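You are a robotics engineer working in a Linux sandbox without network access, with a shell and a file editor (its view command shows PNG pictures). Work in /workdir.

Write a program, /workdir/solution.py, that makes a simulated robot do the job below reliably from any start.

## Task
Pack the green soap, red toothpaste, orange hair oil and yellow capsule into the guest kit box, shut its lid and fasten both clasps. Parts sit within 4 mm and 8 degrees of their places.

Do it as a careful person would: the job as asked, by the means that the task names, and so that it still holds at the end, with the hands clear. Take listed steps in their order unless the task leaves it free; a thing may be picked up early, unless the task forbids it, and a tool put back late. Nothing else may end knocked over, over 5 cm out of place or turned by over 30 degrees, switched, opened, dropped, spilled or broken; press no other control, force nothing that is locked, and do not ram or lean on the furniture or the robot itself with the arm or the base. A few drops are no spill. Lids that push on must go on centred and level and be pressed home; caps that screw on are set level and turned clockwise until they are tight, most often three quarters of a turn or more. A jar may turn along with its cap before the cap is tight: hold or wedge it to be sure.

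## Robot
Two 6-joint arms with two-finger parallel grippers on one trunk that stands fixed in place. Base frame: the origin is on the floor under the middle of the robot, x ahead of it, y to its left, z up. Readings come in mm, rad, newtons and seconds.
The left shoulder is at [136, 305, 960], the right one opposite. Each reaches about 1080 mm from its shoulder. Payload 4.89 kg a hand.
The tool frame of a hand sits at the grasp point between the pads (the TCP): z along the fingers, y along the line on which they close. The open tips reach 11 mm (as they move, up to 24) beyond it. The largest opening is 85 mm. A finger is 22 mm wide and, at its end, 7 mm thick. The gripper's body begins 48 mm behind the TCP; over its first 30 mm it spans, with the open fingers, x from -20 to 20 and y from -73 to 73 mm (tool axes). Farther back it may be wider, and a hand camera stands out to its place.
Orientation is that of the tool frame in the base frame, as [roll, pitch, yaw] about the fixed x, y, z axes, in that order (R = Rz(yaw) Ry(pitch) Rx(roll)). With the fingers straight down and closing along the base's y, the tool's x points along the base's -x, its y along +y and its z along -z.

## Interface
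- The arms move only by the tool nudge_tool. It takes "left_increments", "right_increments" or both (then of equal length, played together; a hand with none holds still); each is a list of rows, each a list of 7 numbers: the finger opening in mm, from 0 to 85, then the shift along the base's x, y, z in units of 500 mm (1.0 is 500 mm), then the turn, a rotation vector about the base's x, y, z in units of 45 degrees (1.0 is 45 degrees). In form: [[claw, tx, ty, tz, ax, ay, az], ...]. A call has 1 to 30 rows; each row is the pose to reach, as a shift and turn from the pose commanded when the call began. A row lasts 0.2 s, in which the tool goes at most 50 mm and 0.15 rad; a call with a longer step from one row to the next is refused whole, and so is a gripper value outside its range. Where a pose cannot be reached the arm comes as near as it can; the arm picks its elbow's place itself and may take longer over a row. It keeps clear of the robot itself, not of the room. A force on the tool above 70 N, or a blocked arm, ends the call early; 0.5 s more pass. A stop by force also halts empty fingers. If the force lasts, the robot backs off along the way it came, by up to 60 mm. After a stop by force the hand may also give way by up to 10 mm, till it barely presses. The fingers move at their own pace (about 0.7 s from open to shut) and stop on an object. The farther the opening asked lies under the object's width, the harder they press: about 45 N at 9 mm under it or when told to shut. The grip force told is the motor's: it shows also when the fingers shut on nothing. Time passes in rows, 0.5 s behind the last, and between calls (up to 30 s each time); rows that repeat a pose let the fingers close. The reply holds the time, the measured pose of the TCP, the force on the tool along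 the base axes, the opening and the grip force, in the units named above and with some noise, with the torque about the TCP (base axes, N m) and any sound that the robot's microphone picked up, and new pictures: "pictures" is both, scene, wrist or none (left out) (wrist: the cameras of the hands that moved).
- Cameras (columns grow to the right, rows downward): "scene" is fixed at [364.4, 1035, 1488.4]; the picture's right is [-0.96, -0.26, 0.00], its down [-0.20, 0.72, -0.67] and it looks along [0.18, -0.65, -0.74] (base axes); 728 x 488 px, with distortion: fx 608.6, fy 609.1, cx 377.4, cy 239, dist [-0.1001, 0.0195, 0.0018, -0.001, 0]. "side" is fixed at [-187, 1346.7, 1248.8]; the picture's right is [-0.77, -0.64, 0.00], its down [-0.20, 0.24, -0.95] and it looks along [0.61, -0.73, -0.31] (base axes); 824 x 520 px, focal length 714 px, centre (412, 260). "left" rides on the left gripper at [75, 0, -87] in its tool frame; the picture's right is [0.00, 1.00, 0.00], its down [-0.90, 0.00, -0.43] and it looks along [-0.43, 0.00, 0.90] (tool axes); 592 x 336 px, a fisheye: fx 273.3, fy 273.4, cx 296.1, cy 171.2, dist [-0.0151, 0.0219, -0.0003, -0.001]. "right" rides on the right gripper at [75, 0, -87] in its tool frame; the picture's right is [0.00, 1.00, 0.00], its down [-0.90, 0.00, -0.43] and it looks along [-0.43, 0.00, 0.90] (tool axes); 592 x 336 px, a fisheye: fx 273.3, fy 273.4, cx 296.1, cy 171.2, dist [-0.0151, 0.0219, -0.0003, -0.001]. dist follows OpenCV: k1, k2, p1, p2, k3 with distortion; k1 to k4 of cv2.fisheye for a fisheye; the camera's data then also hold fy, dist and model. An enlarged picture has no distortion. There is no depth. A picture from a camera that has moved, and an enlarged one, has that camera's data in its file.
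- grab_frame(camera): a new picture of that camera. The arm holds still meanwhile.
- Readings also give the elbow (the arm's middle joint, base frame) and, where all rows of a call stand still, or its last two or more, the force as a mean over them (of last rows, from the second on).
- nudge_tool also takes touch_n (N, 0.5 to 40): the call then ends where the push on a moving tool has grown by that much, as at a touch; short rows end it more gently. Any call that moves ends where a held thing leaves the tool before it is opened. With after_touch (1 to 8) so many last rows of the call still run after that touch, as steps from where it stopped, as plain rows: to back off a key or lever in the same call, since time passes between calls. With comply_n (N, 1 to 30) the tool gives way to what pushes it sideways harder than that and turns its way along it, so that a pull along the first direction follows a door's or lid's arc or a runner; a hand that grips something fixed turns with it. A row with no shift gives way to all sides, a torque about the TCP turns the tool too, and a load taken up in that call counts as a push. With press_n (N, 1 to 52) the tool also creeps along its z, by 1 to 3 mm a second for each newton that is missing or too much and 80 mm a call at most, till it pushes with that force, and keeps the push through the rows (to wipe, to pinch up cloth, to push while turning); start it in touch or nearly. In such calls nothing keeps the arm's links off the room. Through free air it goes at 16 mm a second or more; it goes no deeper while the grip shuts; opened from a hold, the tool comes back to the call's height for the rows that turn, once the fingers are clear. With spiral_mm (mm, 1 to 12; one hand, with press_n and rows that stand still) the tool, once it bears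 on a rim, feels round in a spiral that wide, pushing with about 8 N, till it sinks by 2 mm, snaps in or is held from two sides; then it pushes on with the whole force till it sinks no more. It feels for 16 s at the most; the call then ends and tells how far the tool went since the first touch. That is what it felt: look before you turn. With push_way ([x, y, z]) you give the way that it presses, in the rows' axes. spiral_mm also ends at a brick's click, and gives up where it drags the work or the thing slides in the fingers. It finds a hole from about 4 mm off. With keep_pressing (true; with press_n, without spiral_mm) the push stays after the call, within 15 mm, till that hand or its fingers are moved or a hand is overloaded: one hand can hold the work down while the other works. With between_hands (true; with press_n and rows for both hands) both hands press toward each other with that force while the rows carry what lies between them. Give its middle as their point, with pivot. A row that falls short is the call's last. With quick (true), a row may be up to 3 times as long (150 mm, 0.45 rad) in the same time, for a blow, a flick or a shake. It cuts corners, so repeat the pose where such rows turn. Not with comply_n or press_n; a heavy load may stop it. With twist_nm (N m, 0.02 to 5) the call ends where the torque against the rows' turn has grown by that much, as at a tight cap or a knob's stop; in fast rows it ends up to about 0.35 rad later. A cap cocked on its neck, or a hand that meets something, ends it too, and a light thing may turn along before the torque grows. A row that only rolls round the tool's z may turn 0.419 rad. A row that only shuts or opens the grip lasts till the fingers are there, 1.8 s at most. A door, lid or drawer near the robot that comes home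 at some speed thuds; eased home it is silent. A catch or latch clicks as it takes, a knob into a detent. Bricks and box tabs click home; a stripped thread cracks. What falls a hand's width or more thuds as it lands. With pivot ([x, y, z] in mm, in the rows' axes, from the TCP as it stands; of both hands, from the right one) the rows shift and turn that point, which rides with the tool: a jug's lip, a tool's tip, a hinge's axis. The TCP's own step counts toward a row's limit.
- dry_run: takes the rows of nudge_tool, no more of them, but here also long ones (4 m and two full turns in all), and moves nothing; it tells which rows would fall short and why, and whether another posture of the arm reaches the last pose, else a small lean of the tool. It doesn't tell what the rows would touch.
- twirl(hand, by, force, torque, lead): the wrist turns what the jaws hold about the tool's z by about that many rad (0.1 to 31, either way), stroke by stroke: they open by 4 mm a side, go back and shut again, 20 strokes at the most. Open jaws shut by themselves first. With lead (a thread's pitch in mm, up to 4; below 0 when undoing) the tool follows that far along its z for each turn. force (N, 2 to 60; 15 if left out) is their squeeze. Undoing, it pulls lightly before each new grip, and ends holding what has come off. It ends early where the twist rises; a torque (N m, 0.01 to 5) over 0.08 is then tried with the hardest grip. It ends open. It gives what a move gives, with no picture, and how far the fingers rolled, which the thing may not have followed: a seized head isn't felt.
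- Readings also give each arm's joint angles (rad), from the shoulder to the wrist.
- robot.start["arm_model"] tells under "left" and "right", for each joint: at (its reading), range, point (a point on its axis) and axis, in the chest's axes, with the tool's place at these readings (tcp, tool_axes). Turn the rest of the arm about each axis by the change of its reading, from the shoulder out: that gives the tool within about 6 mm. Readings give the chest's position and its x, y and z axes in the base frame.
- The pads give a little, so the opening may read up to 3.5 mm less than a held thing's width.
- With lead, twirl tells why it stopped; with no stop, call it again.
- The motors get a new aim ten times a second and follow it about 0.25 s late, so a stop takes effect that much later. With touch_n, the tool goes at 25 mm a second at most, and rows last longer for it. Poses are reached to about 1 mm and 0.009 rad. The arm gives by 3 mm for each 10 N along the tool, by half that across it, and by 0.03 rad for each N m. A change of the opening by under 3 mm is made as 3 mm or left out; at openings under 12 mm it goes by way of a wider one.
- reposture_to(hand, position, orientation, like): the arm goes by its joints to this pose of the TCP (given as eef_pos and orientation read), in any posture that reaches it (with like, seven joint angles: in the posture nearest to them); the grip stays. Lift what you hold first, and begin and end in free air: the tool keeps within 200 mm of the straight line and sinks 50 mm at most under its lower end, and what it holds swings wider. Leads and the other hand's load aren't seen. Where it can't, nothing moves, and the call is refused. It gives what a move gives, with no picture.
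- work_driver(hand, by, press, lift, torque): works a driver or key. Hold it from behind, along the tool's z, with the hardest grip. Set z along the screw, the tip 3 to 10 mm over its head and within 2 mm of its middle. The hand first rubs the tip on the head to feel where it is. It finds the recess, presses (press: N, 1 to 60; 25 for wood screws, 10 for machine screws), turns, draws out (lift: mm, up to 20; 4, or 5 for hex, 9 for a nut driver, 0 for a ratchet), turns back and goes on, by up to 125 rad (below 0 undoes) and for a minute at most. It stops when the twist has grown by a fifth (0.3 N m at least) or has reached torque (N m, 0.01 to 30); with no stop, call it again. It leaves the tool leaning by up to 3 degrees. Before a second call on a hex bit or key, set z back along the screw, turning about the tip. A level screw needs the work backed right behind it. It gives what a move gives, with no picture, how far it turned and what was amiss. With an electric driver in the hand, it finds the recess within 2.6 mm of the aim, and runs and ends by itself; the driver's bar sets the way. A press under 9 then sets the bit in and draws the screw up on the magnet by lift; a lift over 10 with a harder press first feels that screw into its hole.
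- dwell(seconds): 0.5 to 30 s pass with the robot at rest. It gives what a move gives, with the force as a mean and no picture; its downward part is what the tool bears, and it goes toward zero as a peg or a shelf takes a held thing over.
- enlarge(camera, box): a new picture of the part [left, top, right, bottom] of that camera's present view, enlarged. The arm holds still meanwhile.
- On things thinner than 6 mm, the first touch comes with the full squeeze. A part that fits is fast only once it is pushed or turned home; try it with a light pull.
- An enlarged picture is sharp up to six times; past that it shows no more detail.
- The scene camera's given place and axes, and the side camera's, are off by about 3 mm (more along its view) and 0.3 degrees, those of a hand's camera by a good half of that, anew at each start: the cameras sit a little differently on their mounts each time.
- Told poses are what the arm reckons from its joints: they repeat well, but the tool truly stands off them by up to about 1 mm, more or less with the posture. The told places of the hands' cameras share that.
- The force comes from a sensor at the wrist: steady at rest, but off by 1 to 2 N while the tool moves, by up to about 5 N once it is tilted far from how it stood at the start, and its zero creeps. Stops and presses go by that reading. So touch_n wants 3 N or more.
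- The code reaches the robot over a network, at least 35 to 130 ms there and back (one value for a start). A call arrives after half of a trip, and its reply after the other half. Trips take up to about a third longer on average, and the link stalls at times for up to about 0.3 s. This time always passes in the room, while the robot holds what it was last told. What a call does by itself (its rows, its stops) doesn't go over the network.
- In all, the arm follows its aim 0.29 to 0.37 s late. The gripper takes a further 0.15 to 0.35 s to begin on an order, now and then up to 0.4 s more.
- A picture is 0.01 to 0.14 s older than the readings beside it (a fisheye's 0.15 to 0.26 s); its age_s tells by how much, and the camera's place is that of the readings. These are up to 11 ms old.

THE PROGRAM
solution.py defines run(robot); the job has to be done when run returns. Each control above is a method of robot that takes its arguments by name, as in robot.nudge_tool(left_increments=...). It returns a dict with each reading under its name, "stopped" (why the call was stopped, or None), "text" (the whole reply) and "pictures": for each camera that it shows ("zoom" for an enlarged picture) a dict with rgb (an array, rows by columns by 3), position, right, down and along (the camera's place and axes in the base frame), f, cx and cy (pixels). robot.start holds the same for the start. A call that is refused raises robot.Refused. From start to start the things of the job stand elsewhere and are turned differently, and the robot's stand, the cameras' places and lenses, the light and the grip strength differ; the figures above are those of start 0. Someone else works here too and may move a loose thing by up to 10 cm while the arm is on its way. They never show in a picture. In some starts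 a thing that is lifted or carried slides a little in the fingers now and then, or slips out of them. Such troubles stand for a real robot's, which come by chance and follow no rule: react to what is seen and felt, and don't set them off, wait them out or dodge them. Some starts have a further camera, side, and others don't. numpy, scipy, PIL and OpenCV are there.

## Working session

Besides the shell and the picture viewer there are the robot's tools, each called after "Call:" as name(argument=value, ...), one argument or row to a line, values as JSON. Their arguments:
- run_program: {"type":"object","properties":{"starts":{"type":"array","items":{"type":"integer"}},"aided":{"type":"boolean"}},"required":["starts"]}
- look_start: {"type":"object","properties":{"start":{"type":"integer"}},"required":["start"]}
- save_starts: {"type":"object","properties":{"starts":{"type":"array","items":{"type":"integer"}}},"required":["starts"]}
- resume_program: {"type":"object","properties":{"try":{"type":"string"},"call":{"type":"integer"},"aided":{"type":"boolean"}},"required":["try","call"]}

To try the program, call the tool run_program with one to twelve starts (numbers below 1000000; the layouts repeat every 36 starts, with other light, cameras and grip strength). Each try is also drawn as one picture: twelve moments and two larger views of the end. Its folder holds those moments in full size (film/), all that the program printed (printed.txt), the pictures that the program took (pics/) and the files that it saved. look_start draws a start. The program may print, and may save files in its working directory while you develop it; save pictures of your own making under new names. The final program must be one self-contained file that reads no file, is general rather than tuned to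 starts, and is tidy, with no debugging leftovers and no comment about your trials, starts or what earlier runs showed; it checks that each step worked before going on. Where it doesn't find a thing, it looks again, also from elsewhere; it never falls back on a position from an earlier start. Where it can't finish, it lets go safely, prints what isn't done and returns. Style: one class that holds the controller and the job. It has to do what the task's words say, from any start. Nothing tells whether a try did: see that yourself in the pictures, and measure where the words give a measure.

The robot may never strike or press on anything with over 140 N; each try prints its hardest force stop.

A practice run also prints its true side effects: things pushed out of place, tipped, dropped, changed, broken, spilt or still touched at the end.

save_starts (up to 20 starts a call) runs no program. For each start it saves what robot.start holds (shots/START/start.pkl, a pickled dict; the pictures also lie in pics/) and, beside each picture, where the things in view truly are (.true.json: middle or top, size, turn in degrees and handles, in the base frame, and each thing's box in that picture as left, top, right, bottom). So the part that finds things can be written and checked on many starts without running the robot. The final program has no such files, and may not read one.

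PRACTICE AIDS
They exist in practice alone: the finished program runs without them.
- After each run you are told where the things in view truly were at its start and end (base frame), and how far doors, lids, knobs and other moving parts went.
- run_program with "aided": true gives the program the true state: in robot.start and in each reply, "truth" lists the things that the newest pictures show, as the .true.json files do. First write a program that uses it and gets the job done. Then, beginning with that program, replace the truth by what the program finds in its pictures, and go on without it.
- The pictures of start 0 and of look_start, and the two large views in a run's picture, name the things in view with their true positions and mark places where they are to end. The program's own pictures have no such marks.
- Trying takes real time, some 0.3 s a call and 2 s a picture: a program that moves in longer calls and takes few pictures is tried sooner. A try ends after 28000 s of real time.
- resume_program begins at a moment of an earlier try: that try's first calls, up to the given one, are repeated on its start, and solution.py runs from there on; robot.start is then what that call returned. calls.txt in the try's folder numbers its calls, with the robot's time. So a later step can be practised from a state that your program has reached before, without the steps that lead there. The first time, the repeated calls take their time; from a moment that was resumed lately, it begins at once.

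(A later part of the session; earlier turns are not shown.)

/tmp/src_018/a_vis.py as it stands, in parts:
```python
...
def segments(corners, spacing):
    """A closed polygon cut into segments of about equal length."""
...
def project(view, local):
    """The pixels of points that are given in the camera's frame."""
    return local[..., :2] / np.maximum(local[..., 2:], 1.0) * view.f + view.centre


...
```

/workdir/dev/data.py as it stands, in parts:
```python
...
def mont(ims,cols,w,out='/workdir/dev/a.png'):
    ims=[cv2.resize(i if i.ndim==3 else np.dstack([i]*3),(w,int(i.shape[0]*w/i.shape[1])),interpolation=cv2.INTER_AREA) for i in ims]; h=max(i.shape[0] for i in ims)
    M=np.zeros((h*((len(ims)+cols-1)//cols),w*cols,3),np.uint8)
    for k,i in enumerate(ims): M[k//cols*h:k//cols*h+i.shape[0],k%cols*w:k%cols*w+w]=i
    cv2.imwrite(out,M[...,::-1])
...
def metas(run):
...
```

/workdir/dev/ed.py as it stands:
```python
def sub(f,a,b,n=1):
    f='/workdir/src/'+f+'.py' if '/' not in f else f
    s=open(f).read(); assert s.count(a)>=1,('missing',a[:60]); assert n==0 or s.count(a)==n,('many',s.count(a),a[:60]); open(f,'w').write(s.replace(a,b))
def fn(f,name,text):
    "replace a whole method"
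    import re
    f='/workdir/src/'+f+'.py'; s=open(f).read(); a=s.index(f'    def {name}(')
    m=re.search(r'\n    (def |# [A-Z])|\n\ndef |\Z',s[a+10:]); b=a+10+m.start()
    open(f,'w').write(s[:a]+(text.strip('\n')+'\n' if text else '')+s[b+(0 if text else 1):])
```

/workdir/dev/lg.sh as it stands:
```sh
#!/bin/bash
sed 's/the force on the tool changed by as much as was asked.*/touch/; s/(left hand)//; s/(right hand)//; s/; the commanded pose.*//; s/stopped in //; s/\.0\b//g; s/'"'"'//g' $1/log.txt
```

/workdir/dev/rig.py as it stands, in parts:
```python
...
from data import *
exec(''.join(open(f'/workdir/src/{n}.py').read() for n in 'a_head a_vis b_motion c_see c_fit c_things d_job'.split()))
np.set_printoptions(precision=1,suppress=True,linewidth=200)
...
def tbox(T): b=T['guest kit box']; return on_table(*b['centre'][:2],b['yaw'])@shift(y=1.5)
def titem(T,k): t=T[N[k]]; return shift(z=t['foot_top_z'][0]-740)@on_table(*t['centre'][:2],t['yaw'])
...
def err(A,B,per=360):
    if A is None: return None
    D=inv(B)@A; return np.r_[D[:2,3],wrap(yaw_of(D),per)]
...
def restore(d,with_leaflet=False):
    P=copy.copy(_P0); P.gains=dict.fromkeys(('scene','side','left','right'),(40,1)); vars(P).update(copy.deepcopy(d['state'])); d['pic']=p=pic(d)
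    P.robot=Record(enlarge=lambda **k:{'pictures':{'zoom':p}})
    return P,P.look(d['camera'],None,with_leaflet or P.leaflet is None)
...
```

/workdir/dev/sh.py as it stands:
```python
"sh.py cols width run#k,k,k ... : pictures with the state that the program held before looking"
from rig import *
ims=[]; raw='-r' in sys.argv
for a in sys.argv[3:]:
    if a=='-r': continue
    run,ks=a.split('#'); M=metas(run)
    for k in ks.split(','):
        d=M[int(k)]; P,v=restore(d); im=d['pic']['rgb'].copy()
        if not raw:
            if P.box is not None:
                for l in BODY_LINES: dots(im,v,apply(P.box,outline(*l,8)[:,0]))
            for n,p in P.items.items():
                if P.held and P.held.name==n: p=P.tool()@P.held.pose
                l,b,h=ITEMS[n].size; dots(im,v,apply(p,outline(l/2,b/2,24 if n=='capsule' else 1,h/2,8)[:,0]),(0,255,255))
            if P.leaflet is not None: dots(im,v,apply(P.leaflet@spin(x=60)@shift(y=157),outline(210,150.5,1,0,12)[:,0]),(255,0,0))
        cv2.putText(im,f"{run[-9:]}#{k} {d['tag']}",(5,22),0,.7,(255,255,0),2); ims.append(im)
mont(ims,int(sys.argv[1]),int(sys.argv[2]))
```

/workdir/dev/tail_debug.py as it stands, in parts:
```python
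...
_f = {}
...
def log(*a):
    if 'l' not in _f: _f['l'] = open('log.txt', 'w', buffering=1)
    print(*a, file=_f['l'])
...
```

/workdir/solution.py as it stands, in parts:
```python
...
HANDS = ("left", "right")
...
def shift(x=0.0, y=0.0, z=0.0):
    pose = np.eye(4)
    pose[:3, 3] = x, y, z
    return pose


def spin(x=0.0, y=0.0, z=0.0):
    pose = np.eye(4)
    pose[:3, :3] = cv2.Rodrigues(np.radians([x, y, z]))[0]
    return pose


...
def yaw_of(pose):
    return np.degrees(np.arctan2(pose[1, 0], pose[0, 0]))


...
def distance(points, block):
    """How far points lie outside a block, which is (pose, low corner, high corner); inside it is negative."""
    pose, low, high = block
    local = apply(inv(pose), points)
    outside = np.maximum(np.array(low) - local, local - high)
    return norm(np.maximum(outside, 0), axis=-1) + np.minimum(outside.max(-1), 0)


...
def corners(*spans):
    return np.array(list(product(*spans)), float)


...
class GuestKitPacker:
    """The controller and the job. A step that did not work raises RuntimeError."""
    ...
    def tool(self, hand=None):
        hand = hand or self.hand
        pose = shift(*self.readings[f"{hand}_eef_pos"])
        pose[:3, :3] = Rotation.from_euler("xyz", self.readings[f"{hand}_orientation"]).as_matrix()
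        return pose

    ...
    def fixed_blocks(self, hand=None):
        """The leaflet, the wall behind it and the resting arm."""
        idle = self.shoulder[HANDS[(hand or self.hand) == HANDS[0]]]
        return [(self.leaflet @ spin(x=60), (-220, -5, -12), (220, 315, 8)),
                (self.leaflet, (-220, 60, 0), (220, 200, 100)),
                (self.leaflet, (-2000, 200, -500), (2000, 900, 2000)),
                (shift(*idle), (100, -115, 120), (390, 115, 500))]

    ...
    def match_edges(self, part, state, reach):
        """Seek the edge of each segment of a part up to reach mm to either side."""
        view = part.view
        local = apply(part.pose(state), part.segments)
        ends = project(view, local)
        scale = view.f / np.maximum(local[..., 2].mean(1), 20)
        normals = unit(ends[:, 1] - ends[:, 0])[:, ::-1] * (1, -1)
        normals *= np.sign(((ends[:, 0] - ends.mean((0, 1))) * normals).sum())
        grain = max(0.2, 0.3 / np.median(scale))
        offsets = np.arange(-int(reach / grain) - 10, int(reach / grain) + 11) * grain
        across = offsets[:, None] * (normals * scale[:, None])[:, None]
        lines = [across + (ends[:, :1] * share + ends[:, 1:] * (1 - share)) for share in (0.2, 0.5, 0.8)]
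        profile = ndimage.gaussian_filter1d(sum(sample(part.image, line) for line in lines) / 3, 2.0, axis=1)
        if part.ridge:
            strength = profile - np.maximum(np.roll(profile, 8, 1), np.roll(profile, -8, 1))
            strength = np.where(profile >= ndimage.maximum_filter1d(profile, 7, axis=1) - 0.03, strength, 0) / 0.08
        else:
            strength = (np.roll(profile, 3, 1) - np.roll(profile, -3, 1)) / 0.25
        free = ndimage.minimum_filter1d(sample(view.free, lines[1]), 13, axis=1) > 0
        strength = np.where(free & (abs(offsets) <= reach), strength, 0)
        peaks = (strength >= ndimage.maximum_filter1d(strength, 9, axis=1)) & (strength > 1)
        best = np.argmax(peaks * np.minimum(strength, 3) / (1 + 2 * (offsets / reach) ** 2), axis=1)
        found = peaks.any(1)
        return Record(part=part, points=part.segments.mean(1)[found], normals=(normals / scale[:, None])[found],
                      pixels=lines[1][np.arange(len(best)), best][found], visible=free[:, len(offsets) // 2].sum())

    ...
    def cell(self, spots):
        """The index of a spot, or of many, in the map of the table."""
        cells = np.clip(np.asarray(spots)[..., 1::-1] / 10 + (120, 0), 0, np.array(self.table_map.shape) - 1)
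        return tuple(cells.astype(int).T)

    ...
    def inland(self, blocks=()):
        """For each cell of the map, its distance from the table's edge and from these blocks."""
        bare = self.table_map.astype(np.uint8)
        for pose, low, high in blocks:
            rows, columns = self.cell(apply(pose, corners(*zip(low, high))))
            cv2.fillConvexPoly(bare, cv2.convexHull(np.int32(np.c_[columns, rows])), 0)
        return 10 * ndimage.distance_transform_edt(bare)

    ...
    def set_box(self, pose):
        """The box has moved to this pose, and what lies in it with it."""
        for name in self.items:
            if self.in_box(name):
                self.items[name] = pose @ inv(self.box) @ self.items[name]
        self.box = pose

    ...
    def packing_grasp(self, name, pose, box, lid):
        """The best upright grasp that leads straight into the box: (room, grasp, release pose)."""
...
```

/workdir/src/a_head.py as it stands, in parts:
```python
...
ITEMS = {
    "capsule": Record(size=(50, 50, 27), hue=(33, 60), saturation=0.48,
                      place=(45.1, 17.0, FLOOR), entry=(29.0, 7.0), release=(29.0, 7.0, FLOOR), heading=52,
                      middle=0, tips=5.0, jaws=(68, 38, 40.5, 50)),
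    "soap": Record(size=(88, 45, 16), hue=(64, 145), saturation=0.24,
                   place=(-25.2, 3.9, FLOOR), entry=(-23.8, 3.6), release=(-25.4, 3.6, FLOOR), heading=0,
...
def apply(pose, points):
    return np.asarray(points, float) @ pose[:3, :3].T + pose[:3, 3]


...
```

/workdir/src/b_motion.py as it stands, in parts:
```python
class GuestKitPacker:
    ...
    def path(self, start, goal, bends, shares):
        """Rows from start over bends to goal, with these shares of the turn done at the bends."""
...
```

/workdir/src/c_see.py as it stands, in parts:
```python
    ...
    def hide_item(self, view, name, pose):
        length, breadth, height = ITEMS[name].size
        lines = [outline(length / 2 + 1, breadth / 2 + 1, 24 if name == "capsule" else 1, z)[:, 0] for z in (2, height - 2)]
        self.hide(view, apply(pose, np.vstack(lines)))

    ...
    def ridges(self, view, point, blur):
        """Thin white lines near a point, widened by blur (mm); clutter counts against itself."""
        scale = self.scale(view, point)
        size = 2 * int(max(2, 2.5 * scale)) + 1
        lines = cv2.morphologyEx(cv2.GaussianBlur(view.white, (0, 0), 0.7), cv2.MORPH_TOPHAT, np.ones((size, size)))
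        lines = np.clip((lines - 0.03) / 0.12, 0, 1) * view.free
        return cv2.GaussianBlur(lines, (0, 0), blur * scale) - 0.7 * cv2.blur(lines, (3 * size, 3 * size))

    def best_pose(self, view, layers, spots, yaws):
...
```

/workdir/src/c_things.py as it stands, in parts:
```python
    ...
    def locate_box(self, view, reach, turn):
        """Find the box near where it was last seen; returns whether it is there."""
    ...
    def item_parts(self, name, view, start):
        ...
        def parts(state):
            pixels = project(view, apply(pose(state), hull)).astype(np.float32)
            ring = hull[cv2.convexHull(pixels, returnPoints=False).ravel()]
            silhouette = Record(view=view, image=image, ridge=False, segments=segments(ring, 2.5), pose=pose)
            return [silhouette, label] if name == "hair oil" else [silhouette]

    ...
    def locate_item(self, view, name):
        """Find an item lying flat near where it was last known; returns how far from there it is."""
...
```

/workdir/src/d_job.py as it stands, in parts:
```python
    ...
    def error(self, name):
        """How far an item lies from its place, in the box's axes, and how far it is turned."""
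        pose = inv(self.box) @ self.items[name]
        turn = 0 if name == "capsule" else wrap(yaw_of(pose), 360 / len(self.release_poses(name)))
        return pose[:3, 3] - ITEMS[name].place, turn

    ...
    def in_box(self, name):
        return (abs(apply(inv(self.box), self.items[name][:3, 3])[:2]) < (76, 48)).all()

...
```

View /workdir/dev/a.png

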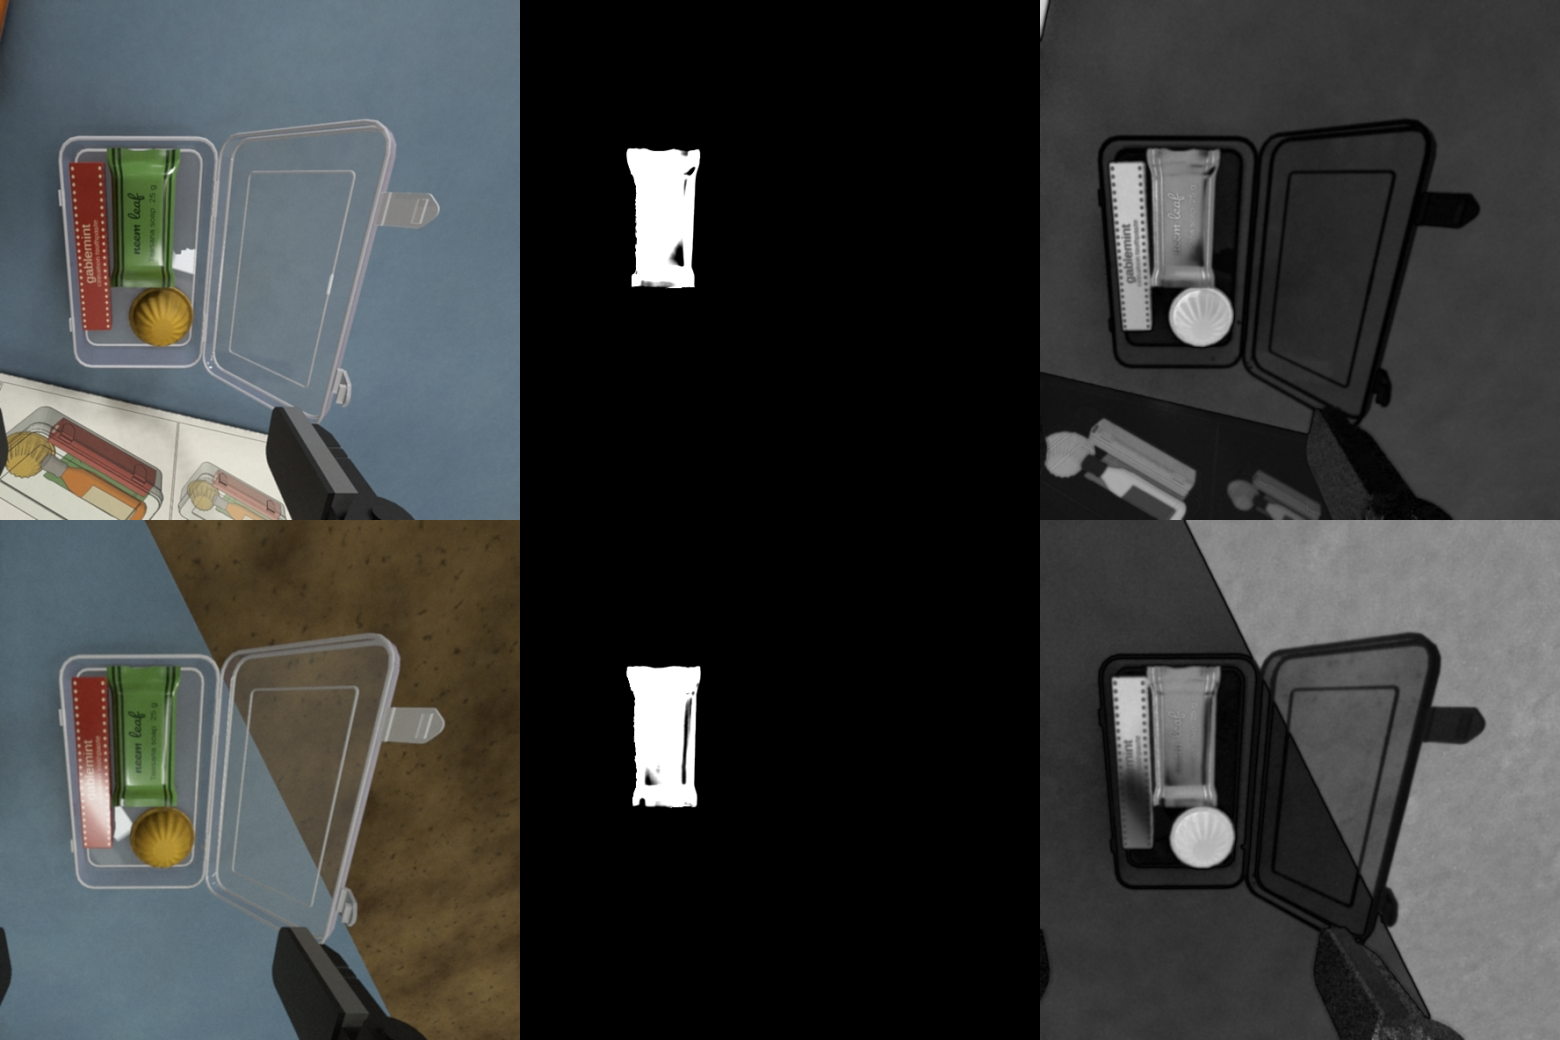

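```bash
cd /workdir && python - <<'E'
import sys; sys.path.insert(0,'dev')
from ed import *
sub('c_things','''np.ones((size, size)))

        def pose(state):''','''np.ones((size, size)))
        solid = np.maximum(image, ndimage.binary_erosion(ndimage.binary_fill_holes(image > 0.5), iterations=2))

        def pose(state):''')
sub('c_things','silhouette = Record(view=view, image=image,','silhouette = Record(view=view, image=solid,')
E
dev/lg.sh runs/019_start14423 | head -8; cd dev; python t15.py '01[678]*' soap .24 & python t15.py '01[78]*' 'hair oil' .48; wait; python sh.py 4 400 '019_start14423#0,1,2,3,4,5,6,7'
```

```text
survey l t 5
  #2 survey leaflet [ 724. -123.] -136
  #8 calibrate leaflet [ 733. -120.] -136
relocate toothpaste l t 23
put_aside l t 38
  #10 calibrate leaflet [ 733. -120.] -136
slide_box l t 48
swing 42 65 l t 48
('see_item', 0.48) 34 fail 0 rms [0.63, 0.46, 0.37] max [1.5 1.  0.7]
('view_box', 0.48) 21 fail 0 rms [0.74, 0.43, 0.52] max [1.3 0.8 1.1]
share [0.73, 0.8, 0.84, 0.91]
016_start75#22 view_box 0.24 [ 0.5  2.3 -0.9]
018_start117#23 view_box 0.24 [ 0.2 -2.1 -1.3]
018_start118#28 view_box 0.24 [ 0.6 -2.7 -0.7]
018_start119#20 view_box 0.24 [ 1.3  1.6 -0.8]
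('see_item', 0.24) 39 fail 0 rms [0.51, 0.65, 0.3] max [1.  2.  0.7]
('view_box', 0.24) 50 fail 0 rms [0.61, 0.87, 0.58] max [1.4 2.7 1.4]
share [0.6, 0.64, 0.75, 0.81]
```

View /workdir/dev/a.png

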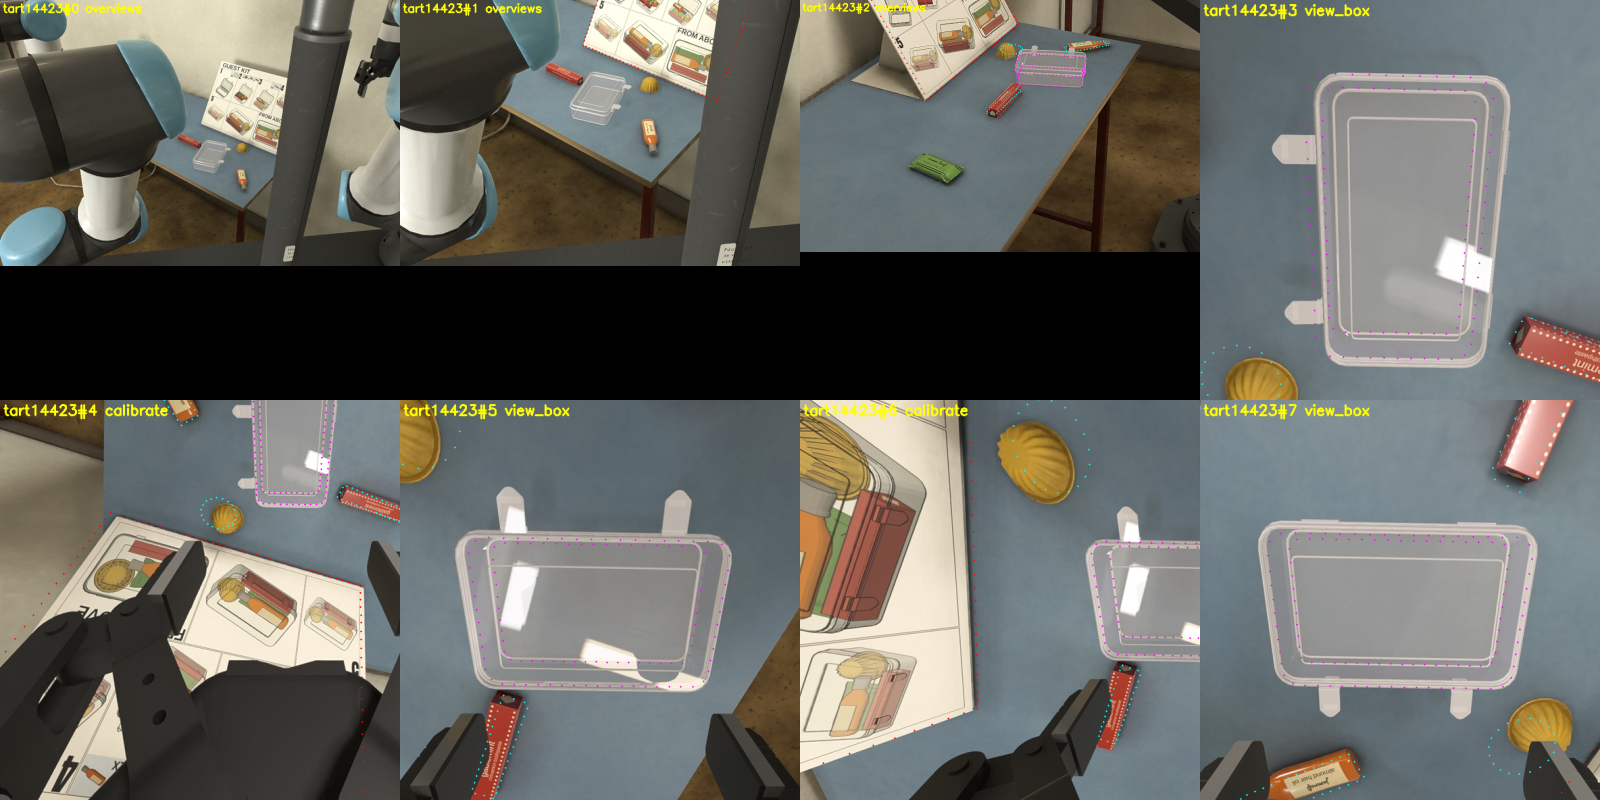

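```bash
cd /workdir/dev && python - <<'E'
from rig import *
ims=[]
for r,k in (('018_start118',28),('018_start117',23),('016_start75',22)):
    d=metas(r)[k]; P,v=restore(d); T=d['truth']; P.locate_box(v,28,9)
    if P.in_box('toothpaste'): P.locate_item(v,'toothpaste'); P.hide_item(v,'toothpaste',P.items['toothpaste'])
    m=P.match_edges; R=[]; P.match_edges=lambda *a:(R.append(m(*a)),R[-1])[1]
    P.locate_item(v,'soap'); print(P.error('soap'),(inv(tbox(T))@titem(T,'soap'))[:3,3]-ITEMS['soap'].place,err(P.box,tbox(T)))
    im=cv2.resize(d['pic']['rgb'],None,fx=3,fy=3)
    for p in project(v,apply(inv(v.pose)@P.items['soap'],R[-1].part.segments[:,0])): cv2.circle(im,tuple(int(x) for x in p*3+1),2,(255,0,255),-1)
    for p in R[-1].pixels: cv2.circle(im,tuple(int(x) for x in p*3+1),2,(255,255,0),-1)
    c=(project(v,apply(inv(v.pose),P.items['soap'][:3,3]))*3).astype(int); ims.append(im[max(0,c[1]-300):c[1]+300,max(0,c[0]-300):c[0]+300])
mont(ims,3,500)
E
```

```text
(array([-0.1,  1. ,  0. ]), np.float64(-0.4361251905569361)) [-0.  -1.1  0.5] [-0.6  0.5 -0.2]
(array([-0.9, -0.2,  0. ]), np.float64(-0.4105797825079236)) [-0.4 -1.   0.5] [0.2 1.4 0.1]
(array([-0.3,  1.3,  0. ]), np.float64(-0.6229896292674084)) [-0.5 -0.2  0.5] [ 0.3  0.7 -0.3]
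```

View /workdir/dev/a.png

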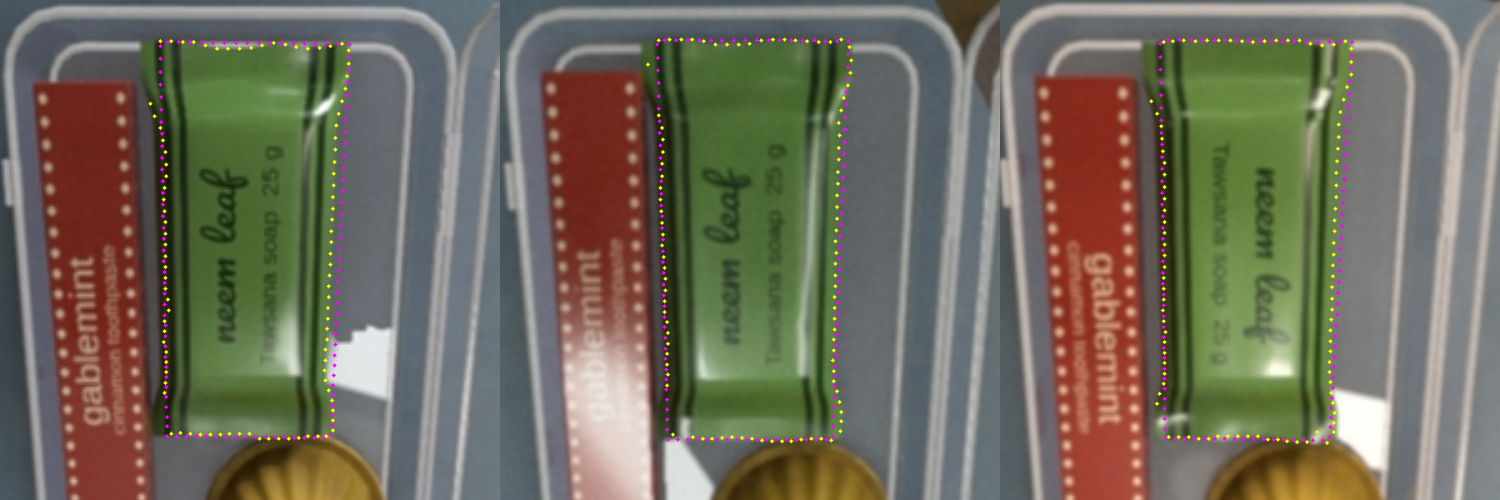

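```bash
cd /workdir && python - <<'E'
import sys; sys.path.insert(0,'dev')
from ed import *
sub('c_fit','''        strength = np.where(free & (abs(offsets) <= reach), strength, 0)
        peaks = (strength >= ndimage.maximum_filter1d(strength, 9, axis=1)) & (strength > 1)
''','''        strength = np.where(abs(offsets) <= reach, strength, 0)
        peaks = (strength >= ndimage.maximum_filter1d(strength, 9, axis=1)) & (strength > 1) & free
''')
E
cd dev; (for a in 'soap .24' 'toothpaste .24' 'capsule .48'; do python t15.py '01[678]*' $a | grep -v 113; done; python t15.py '01[78]*' 'hair oil' .48) > /tmp/a.txt & python t16.py '01[678]*' > /tmp/b.txt; wait; cat /tmp/a.txt; grep -v "start124.*view_box" /tmp/b.txt
cat > tail_drop.py <<'E'

# practice harness: lets each item fall once (or misplaces a belief) to exercise the recoveries
_follow0 = GuestKitPacker.follow
_take0, _appr0 = GuestKitPacker.take, GuestKitPacker.approach_box
def _rng(self):
    if 'rng' not in _f: _f['rng'] = np.random.default_rng(int(abs(self.cameras['scene']['position'][0]) * 1000) + SEED)
    return _f['rng']
def _follow(self, poses, *a, **k):
    fr = [f.name for f in _tb.extract_stack()]
    if MODE == 'drop' and self.held and 'approach_box' in fr and ('d', self.held.name) not in _f:
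        _f['d', self.held.name] = 1; r = _rng(self)
        P = np.array([self.tool(), *poses]); L = inv(self.box) @ P @ self.held.pose; l, b, _ = ITEMS[self.held.name].size
        near = [i for i in range(1, len(P)) if distance(apply(L[i], corners((-l / 2, 0, l / 2), (-b / 2, b / 2), (-30,))), (np.eye(4), (-76, -48, 0), (76, 48, 32))).min() < 12]
        i = r.choice(near); u = r.uniform(); end = P[i].copy(); end[:3, 3] = P[i, :3, 3] * u + P[i - 1, :3, 3] * (1 - u); g = self.grip[self.hand]
        _follow0(self, [*P[1:i], end], *a, **k); log('DROP', self.held.name, (inv(self.box) @ end @ self.held.pose)[:3, 3], round(yaw_of(L[i])))
        _follow0(self, [end], grip=g + 14, hold=3); _follow0(self, [shift(z=25) @ end], hold=1); _follow0(self, [shift(z=25) @ end], grip=g, hold=3)
        return 'the held thing left the tool'
    return _follow0(self, poses, *a, **k)
def _off(self, pose):
    r = _rng(self)
    while True:
        q = shift(*r.uniform(35, 100) * spin(z=r.uniform(0, 360))[:2, 0]) @ pose @ spin(z=r.uniform(-30, 30))
        if self.inland(self.fixed_blocks()[:1])[self.cell(q[:2, 3])] > 70: return q
def _take(self, name, *a):
    if MODE == 'move' and ('d', name) not in _f:
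        _f['d', name] = 1
        for _ in range(50):
            q = _off(self, self.items[name])
            if self.packing_grasp(name, q, self.box, self.lid)[0] > 3: self.items[name] = q; log('MOVE', name); break
    return _take0(self, name, *a)
def _appr(self, *a):
    if MODE == 'move' and _rng(self).uniform() < .2: self.set_box(_off(self, self.box)); log('MOVE box')
    return _appr0(self, *a)
GuestKitPacker.follow, GuestKitPacker.take, GuestKitPacker.approach_box = _follow, _take, _appr
if MODE == 'blind':
    _init0 = GuestKitPacker.__init__
    def _init(self, robot):
        _init0(self, robot); self.cameras = {c: self.cameras[c] for c in HANDS}
    GuestKitPacker.__init__ = _init
E
cat > build.sh <<'E'
#!/bin/bash
cd /workdir; cat src/{a_head,a_vis,b_motion,c_see,c_fit,c_things,d_job}.py > solution.py
[ -n "$1" ] && cat dev/tail_debug.py >> solution.py
[ -n "$2" ] && { echo "MODE, SEED = '$2', ${3:-0}" >> solution.py; cat dev/tail_drop.py >> solution.py; }
python -m py_compile solution.py && wc -l solution.py
E
(python fake.py $(seq 0 17) > /tmp/a.txt & python fake.py $(seq 18 35) > /tmp/b.txt; wait); grep -hE 'HIGH [a-z ]* [0-9]{3}|:|OPEN' /tmp/a.txt /tmp/b.txt; cat /tmp/a.txt /tmp/b.txt | wc -l; ./build.sh debug drop
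```

```text
016_start75#22 view_box 0.24 [ 0.5  2.3 -0.9]
018_start117#23 view_box 0.24 [ 0.2 -1.8 -1.5]
018_start118#28 view_box 0.24 [ 0.6 -2.7 -0.7]
018_start119#20 view_box 0.24 [ 1.3  1.6 -0.8]
('see_item', 0.24) 39 fail 0 rms [0.51, 0.65, 0.3] max [1.  2.  0.7]
('view_box', 0.24) 50 fail 0 rms [0.61, 0.9, 0.61] max [1.4 2.7 1.6]
share [0.59, 0.61, 0.74, 0.81]
('see_item', 0.24) 48 fail 0 rms [0.65, 0.4, 0.36] max [1.6 0.9 0.7]
('view_box', 0.24) 50 fail 0 rms [0.59, 0.59, 0.37] max [1.4 1.4 0.8]
share [0.76, 0.87, 0.92, 1.0]
('see_item', 0.48) 39 fail 0 rms [0.45, 0.53, 0.0] max [1.1 1.5 0. ]
('view_box', 0.48) 130 fail 9 rms [0.61, 0.55, 0.0] max [1.4 1.9 0. ]
share [0.0, 0.0, 0.89, 1.0]
('see_item', 0.48) 34 fail 0 rms [0.63, 0.46, 0.37] max [1.5 1.  0.7]
('view_box', 0.48) 21 fail 0 rms [0.74, 0.43, 0.52] max [1.3 0.8 1.1]
share [0.73, 0.81, 0.84, 0.91]
018_start123#33 ('view_box', 1) True [ 0.4  4.8  0.2 -3.8] [0.48, 0.54, 0.54]
('see_box', 'held') 94 fail 0 rms [0.7, 0.69, 0.31, 0.0] share [0.52, 0.7, 0.83]
('see_box', 0) 77 fail 0 rms [0.72, 0.59, 0.29, 0.0] share [0.59, 0.76, 0.88]
('see_box', 1) 53 fail 0 rms [0.61, 0.81, 0.26, 0.0] share [0.66, 0.74, 0.85]
('see_box', 2) 46 fail 0 rms [0.67, 0.72, 0.33, 0.0] share [0.52, 0.62, 0.82]
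('view_box', 0) 65 fail 0 rms [0.72, 0.59, 0.3, 0.0] share [0.56, 0.73, 0.89]
('view_box', 1) 70 fail 3 rms [0.63, 2.15, 0.28, 1.63] share [0.39, 0.5, 0.59]
('view_box', 2) 154 fail 0 rms [0.67, 0.6, 0.32, 1.26] share [0.72, 0.76, 0.8]
103.8795268535614
36
1615 solution.py
```

```bash
cd /workdir; ls; ls src dev runs | head -120; cat dev/build.sh; cat dev/tail_drop.py; wc -l src/*
```

```text
__pycache__
dev
pics
runs
shots
solution.py
src
start0
dev:
a.png
b.png
build.sh
cal.pkl
cam.py
col.py
data.py
e1.py
e2.py
e3.py
e4.py
e5.py
e6.py
e7.py
ed.py
f2.py
fake.py
g1.py
g2.py
g3.py
geo.py
lay.png
leaf.py
leaf2.py
lg.sh
lib.py
list.py
list.txt
m0.png
m1.png
m2.png
mont.py
odd.sh
ov.py
plot.py
resume.py
rig.py
sh.py
t1.py
t10.py
t11.py
t12.py
t13.py
t14.py
t15.py
t16.py
t17.py
t2.py
t3.py
t4.py
t5.py
t6.py
t7.py
t8.py
t9.py
tail_debug.py
tail_drop.py
tail_truth.py
z.sh

runs:
002_start1
004_start0
005_start0
006_start3
007_start34
008_start34
009_start2
010_start38
011_start10
011_start14
011_start3
011_start38
011_start4
011_start59
011_start63
011_start9
012_start38
012_start4
013_start6
014_start37
014_start42
014_start47
014_start48
015_start41
015_start43
015_start49
015_start51
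015_start52
015_start53
015_start56
015_start74
016_start101
016_start72
016_start75
016_start85
017_start108
017_start109
017_start110
017_start111
017_start112
017_start113
017_start114
017_start115
018_start116
018_start117
018_start118
018_start119
018_start120
018_start121
018_start122
018_start123
018_start124
018_start125
018_start126
018_start127
019_start10822
019_start14423
019_start18024
#!/bin/bash
cd /workdir; cat src/{a_head,a_vis,b_motion,c_see,c_fit,c_things,d_job}.py > solution.py
[ -n "$1" ] && cat dev/tail_debug.py >> solution.py
[ -n "$2" ] && { echo "MODE, SEED = '$2', ${3:-0}" >> solution.py; cat dev/tail_drop.py >> solution.py; }
python -m py_compile solution.py && wc -l solution.py

# practice harness: lets each item fall once (or misplaces a belief) to exercise the recoveries
_follow0 = GuestKitPacker.follow
_take0, _appr0 = GuestKitPacker.take, GuestKitPacker.approach_box
def _rng(self):
    if 'rng' not in _f: _f['rng'] = np.random.default_rng(int(abs(self.cameras['scene']['position'][0]) * 1000) + SEED)
    return _f['rng']
def _follow(self, poses, *a, **k):
    fr = [f.name for f in _tb.extract_stack()]
    if MODE == 'drop' and self.held and 'approach_box' in fr and ('d', self.held.name) not in _f:
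        _f['d', self.held.name] = 1; r = _rng(self)
        P = np.array([self.tool(), *poses]); L = inv(self.box) @ P @ self.held.pose; l, b, _ = ITEMS[self.held.name].size
        near = [i for i in range(1, len(P)) if distance(apply(L[i], corners((-l / 2, 0, l / 2), (-b / 2, b / 2), (-30,))), (np.eye(4), (-76, -48, 0), (76, 48, 32))).min() < 12]
        i = r.choice(near); u = r.uniform(); end = P[i].copy(); end[:3, 3] = P[i, :3, 3] * u + P[i - 1, :3, 3] * (1 - u); g = self.grip[self.hand]
        _follow0(self, [*P[1:i], end], *a, **k); log('DROP', self.held.name, (inv(self.box) @ end @ self.held.pose)[:3, 3], round(yaw_of(L[i])))
        _follow0(self, [end], grip=g + 14, hold=3); _follow0(self, [shift(z=25) @ end], hold=1); _follow0(self, [shift(z=25) @ end], grip=g, hold=3)
        return 'the held thing left the tool'
    return _follow0(self, poses, *a, **k)
def _off(self, pose):
    r = _rng(self)
    while True:
        q = shift(*r.uniform(35, 100) * spin(z=r.uniform(0, 360))[:2, 0]) @ pose @ spin(z=r.uniform(-30, 30))
        if self.inland(self.fixed_blocks()[:1])[self.cell(q[:2, 3])] > 70: return q
def _take(self, name, *a):
    if MODE == 'move' and ('d', name) not in _f:
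        _f['d', name] = 1
        for _ in range(50):
            q = _off(self, self.items[name])
            if self.packing_grasp(name, q, self.box, self.lid)[0] > 3: self.items[name] = q; log('MOVE', name); break
    return _take0(self, name, *a)
def _appr(self, *a):
    if MODE == 'move' and _rng(self).uniform() < .2: self.set_box(_off(self, self.box)); log('MOVE box')
    return _appr0(self, *a)
GuestKitPacker.follow, GuestKitPacker.take, GuestKitPacker.approach_box = _follow, _take, _appr
if MODE == 'blind':
    _init0 = GuestKitPacker.__init__
    def _init(self, robot):
        _init0(self, robot); self.cameras = {c: self.cameras[c] for c in HANDS}
    GuestKitPacker.__init__ = _init
  124 src/a_head.py
   62 src/a_vis.py
  269 src/b_motion.py
   51 src/c_fit.py
  126 src/c_see.py
   93 src/c_stub.py
  402 src/c_things.py
  472 src/d_job.py
 1599 total
```

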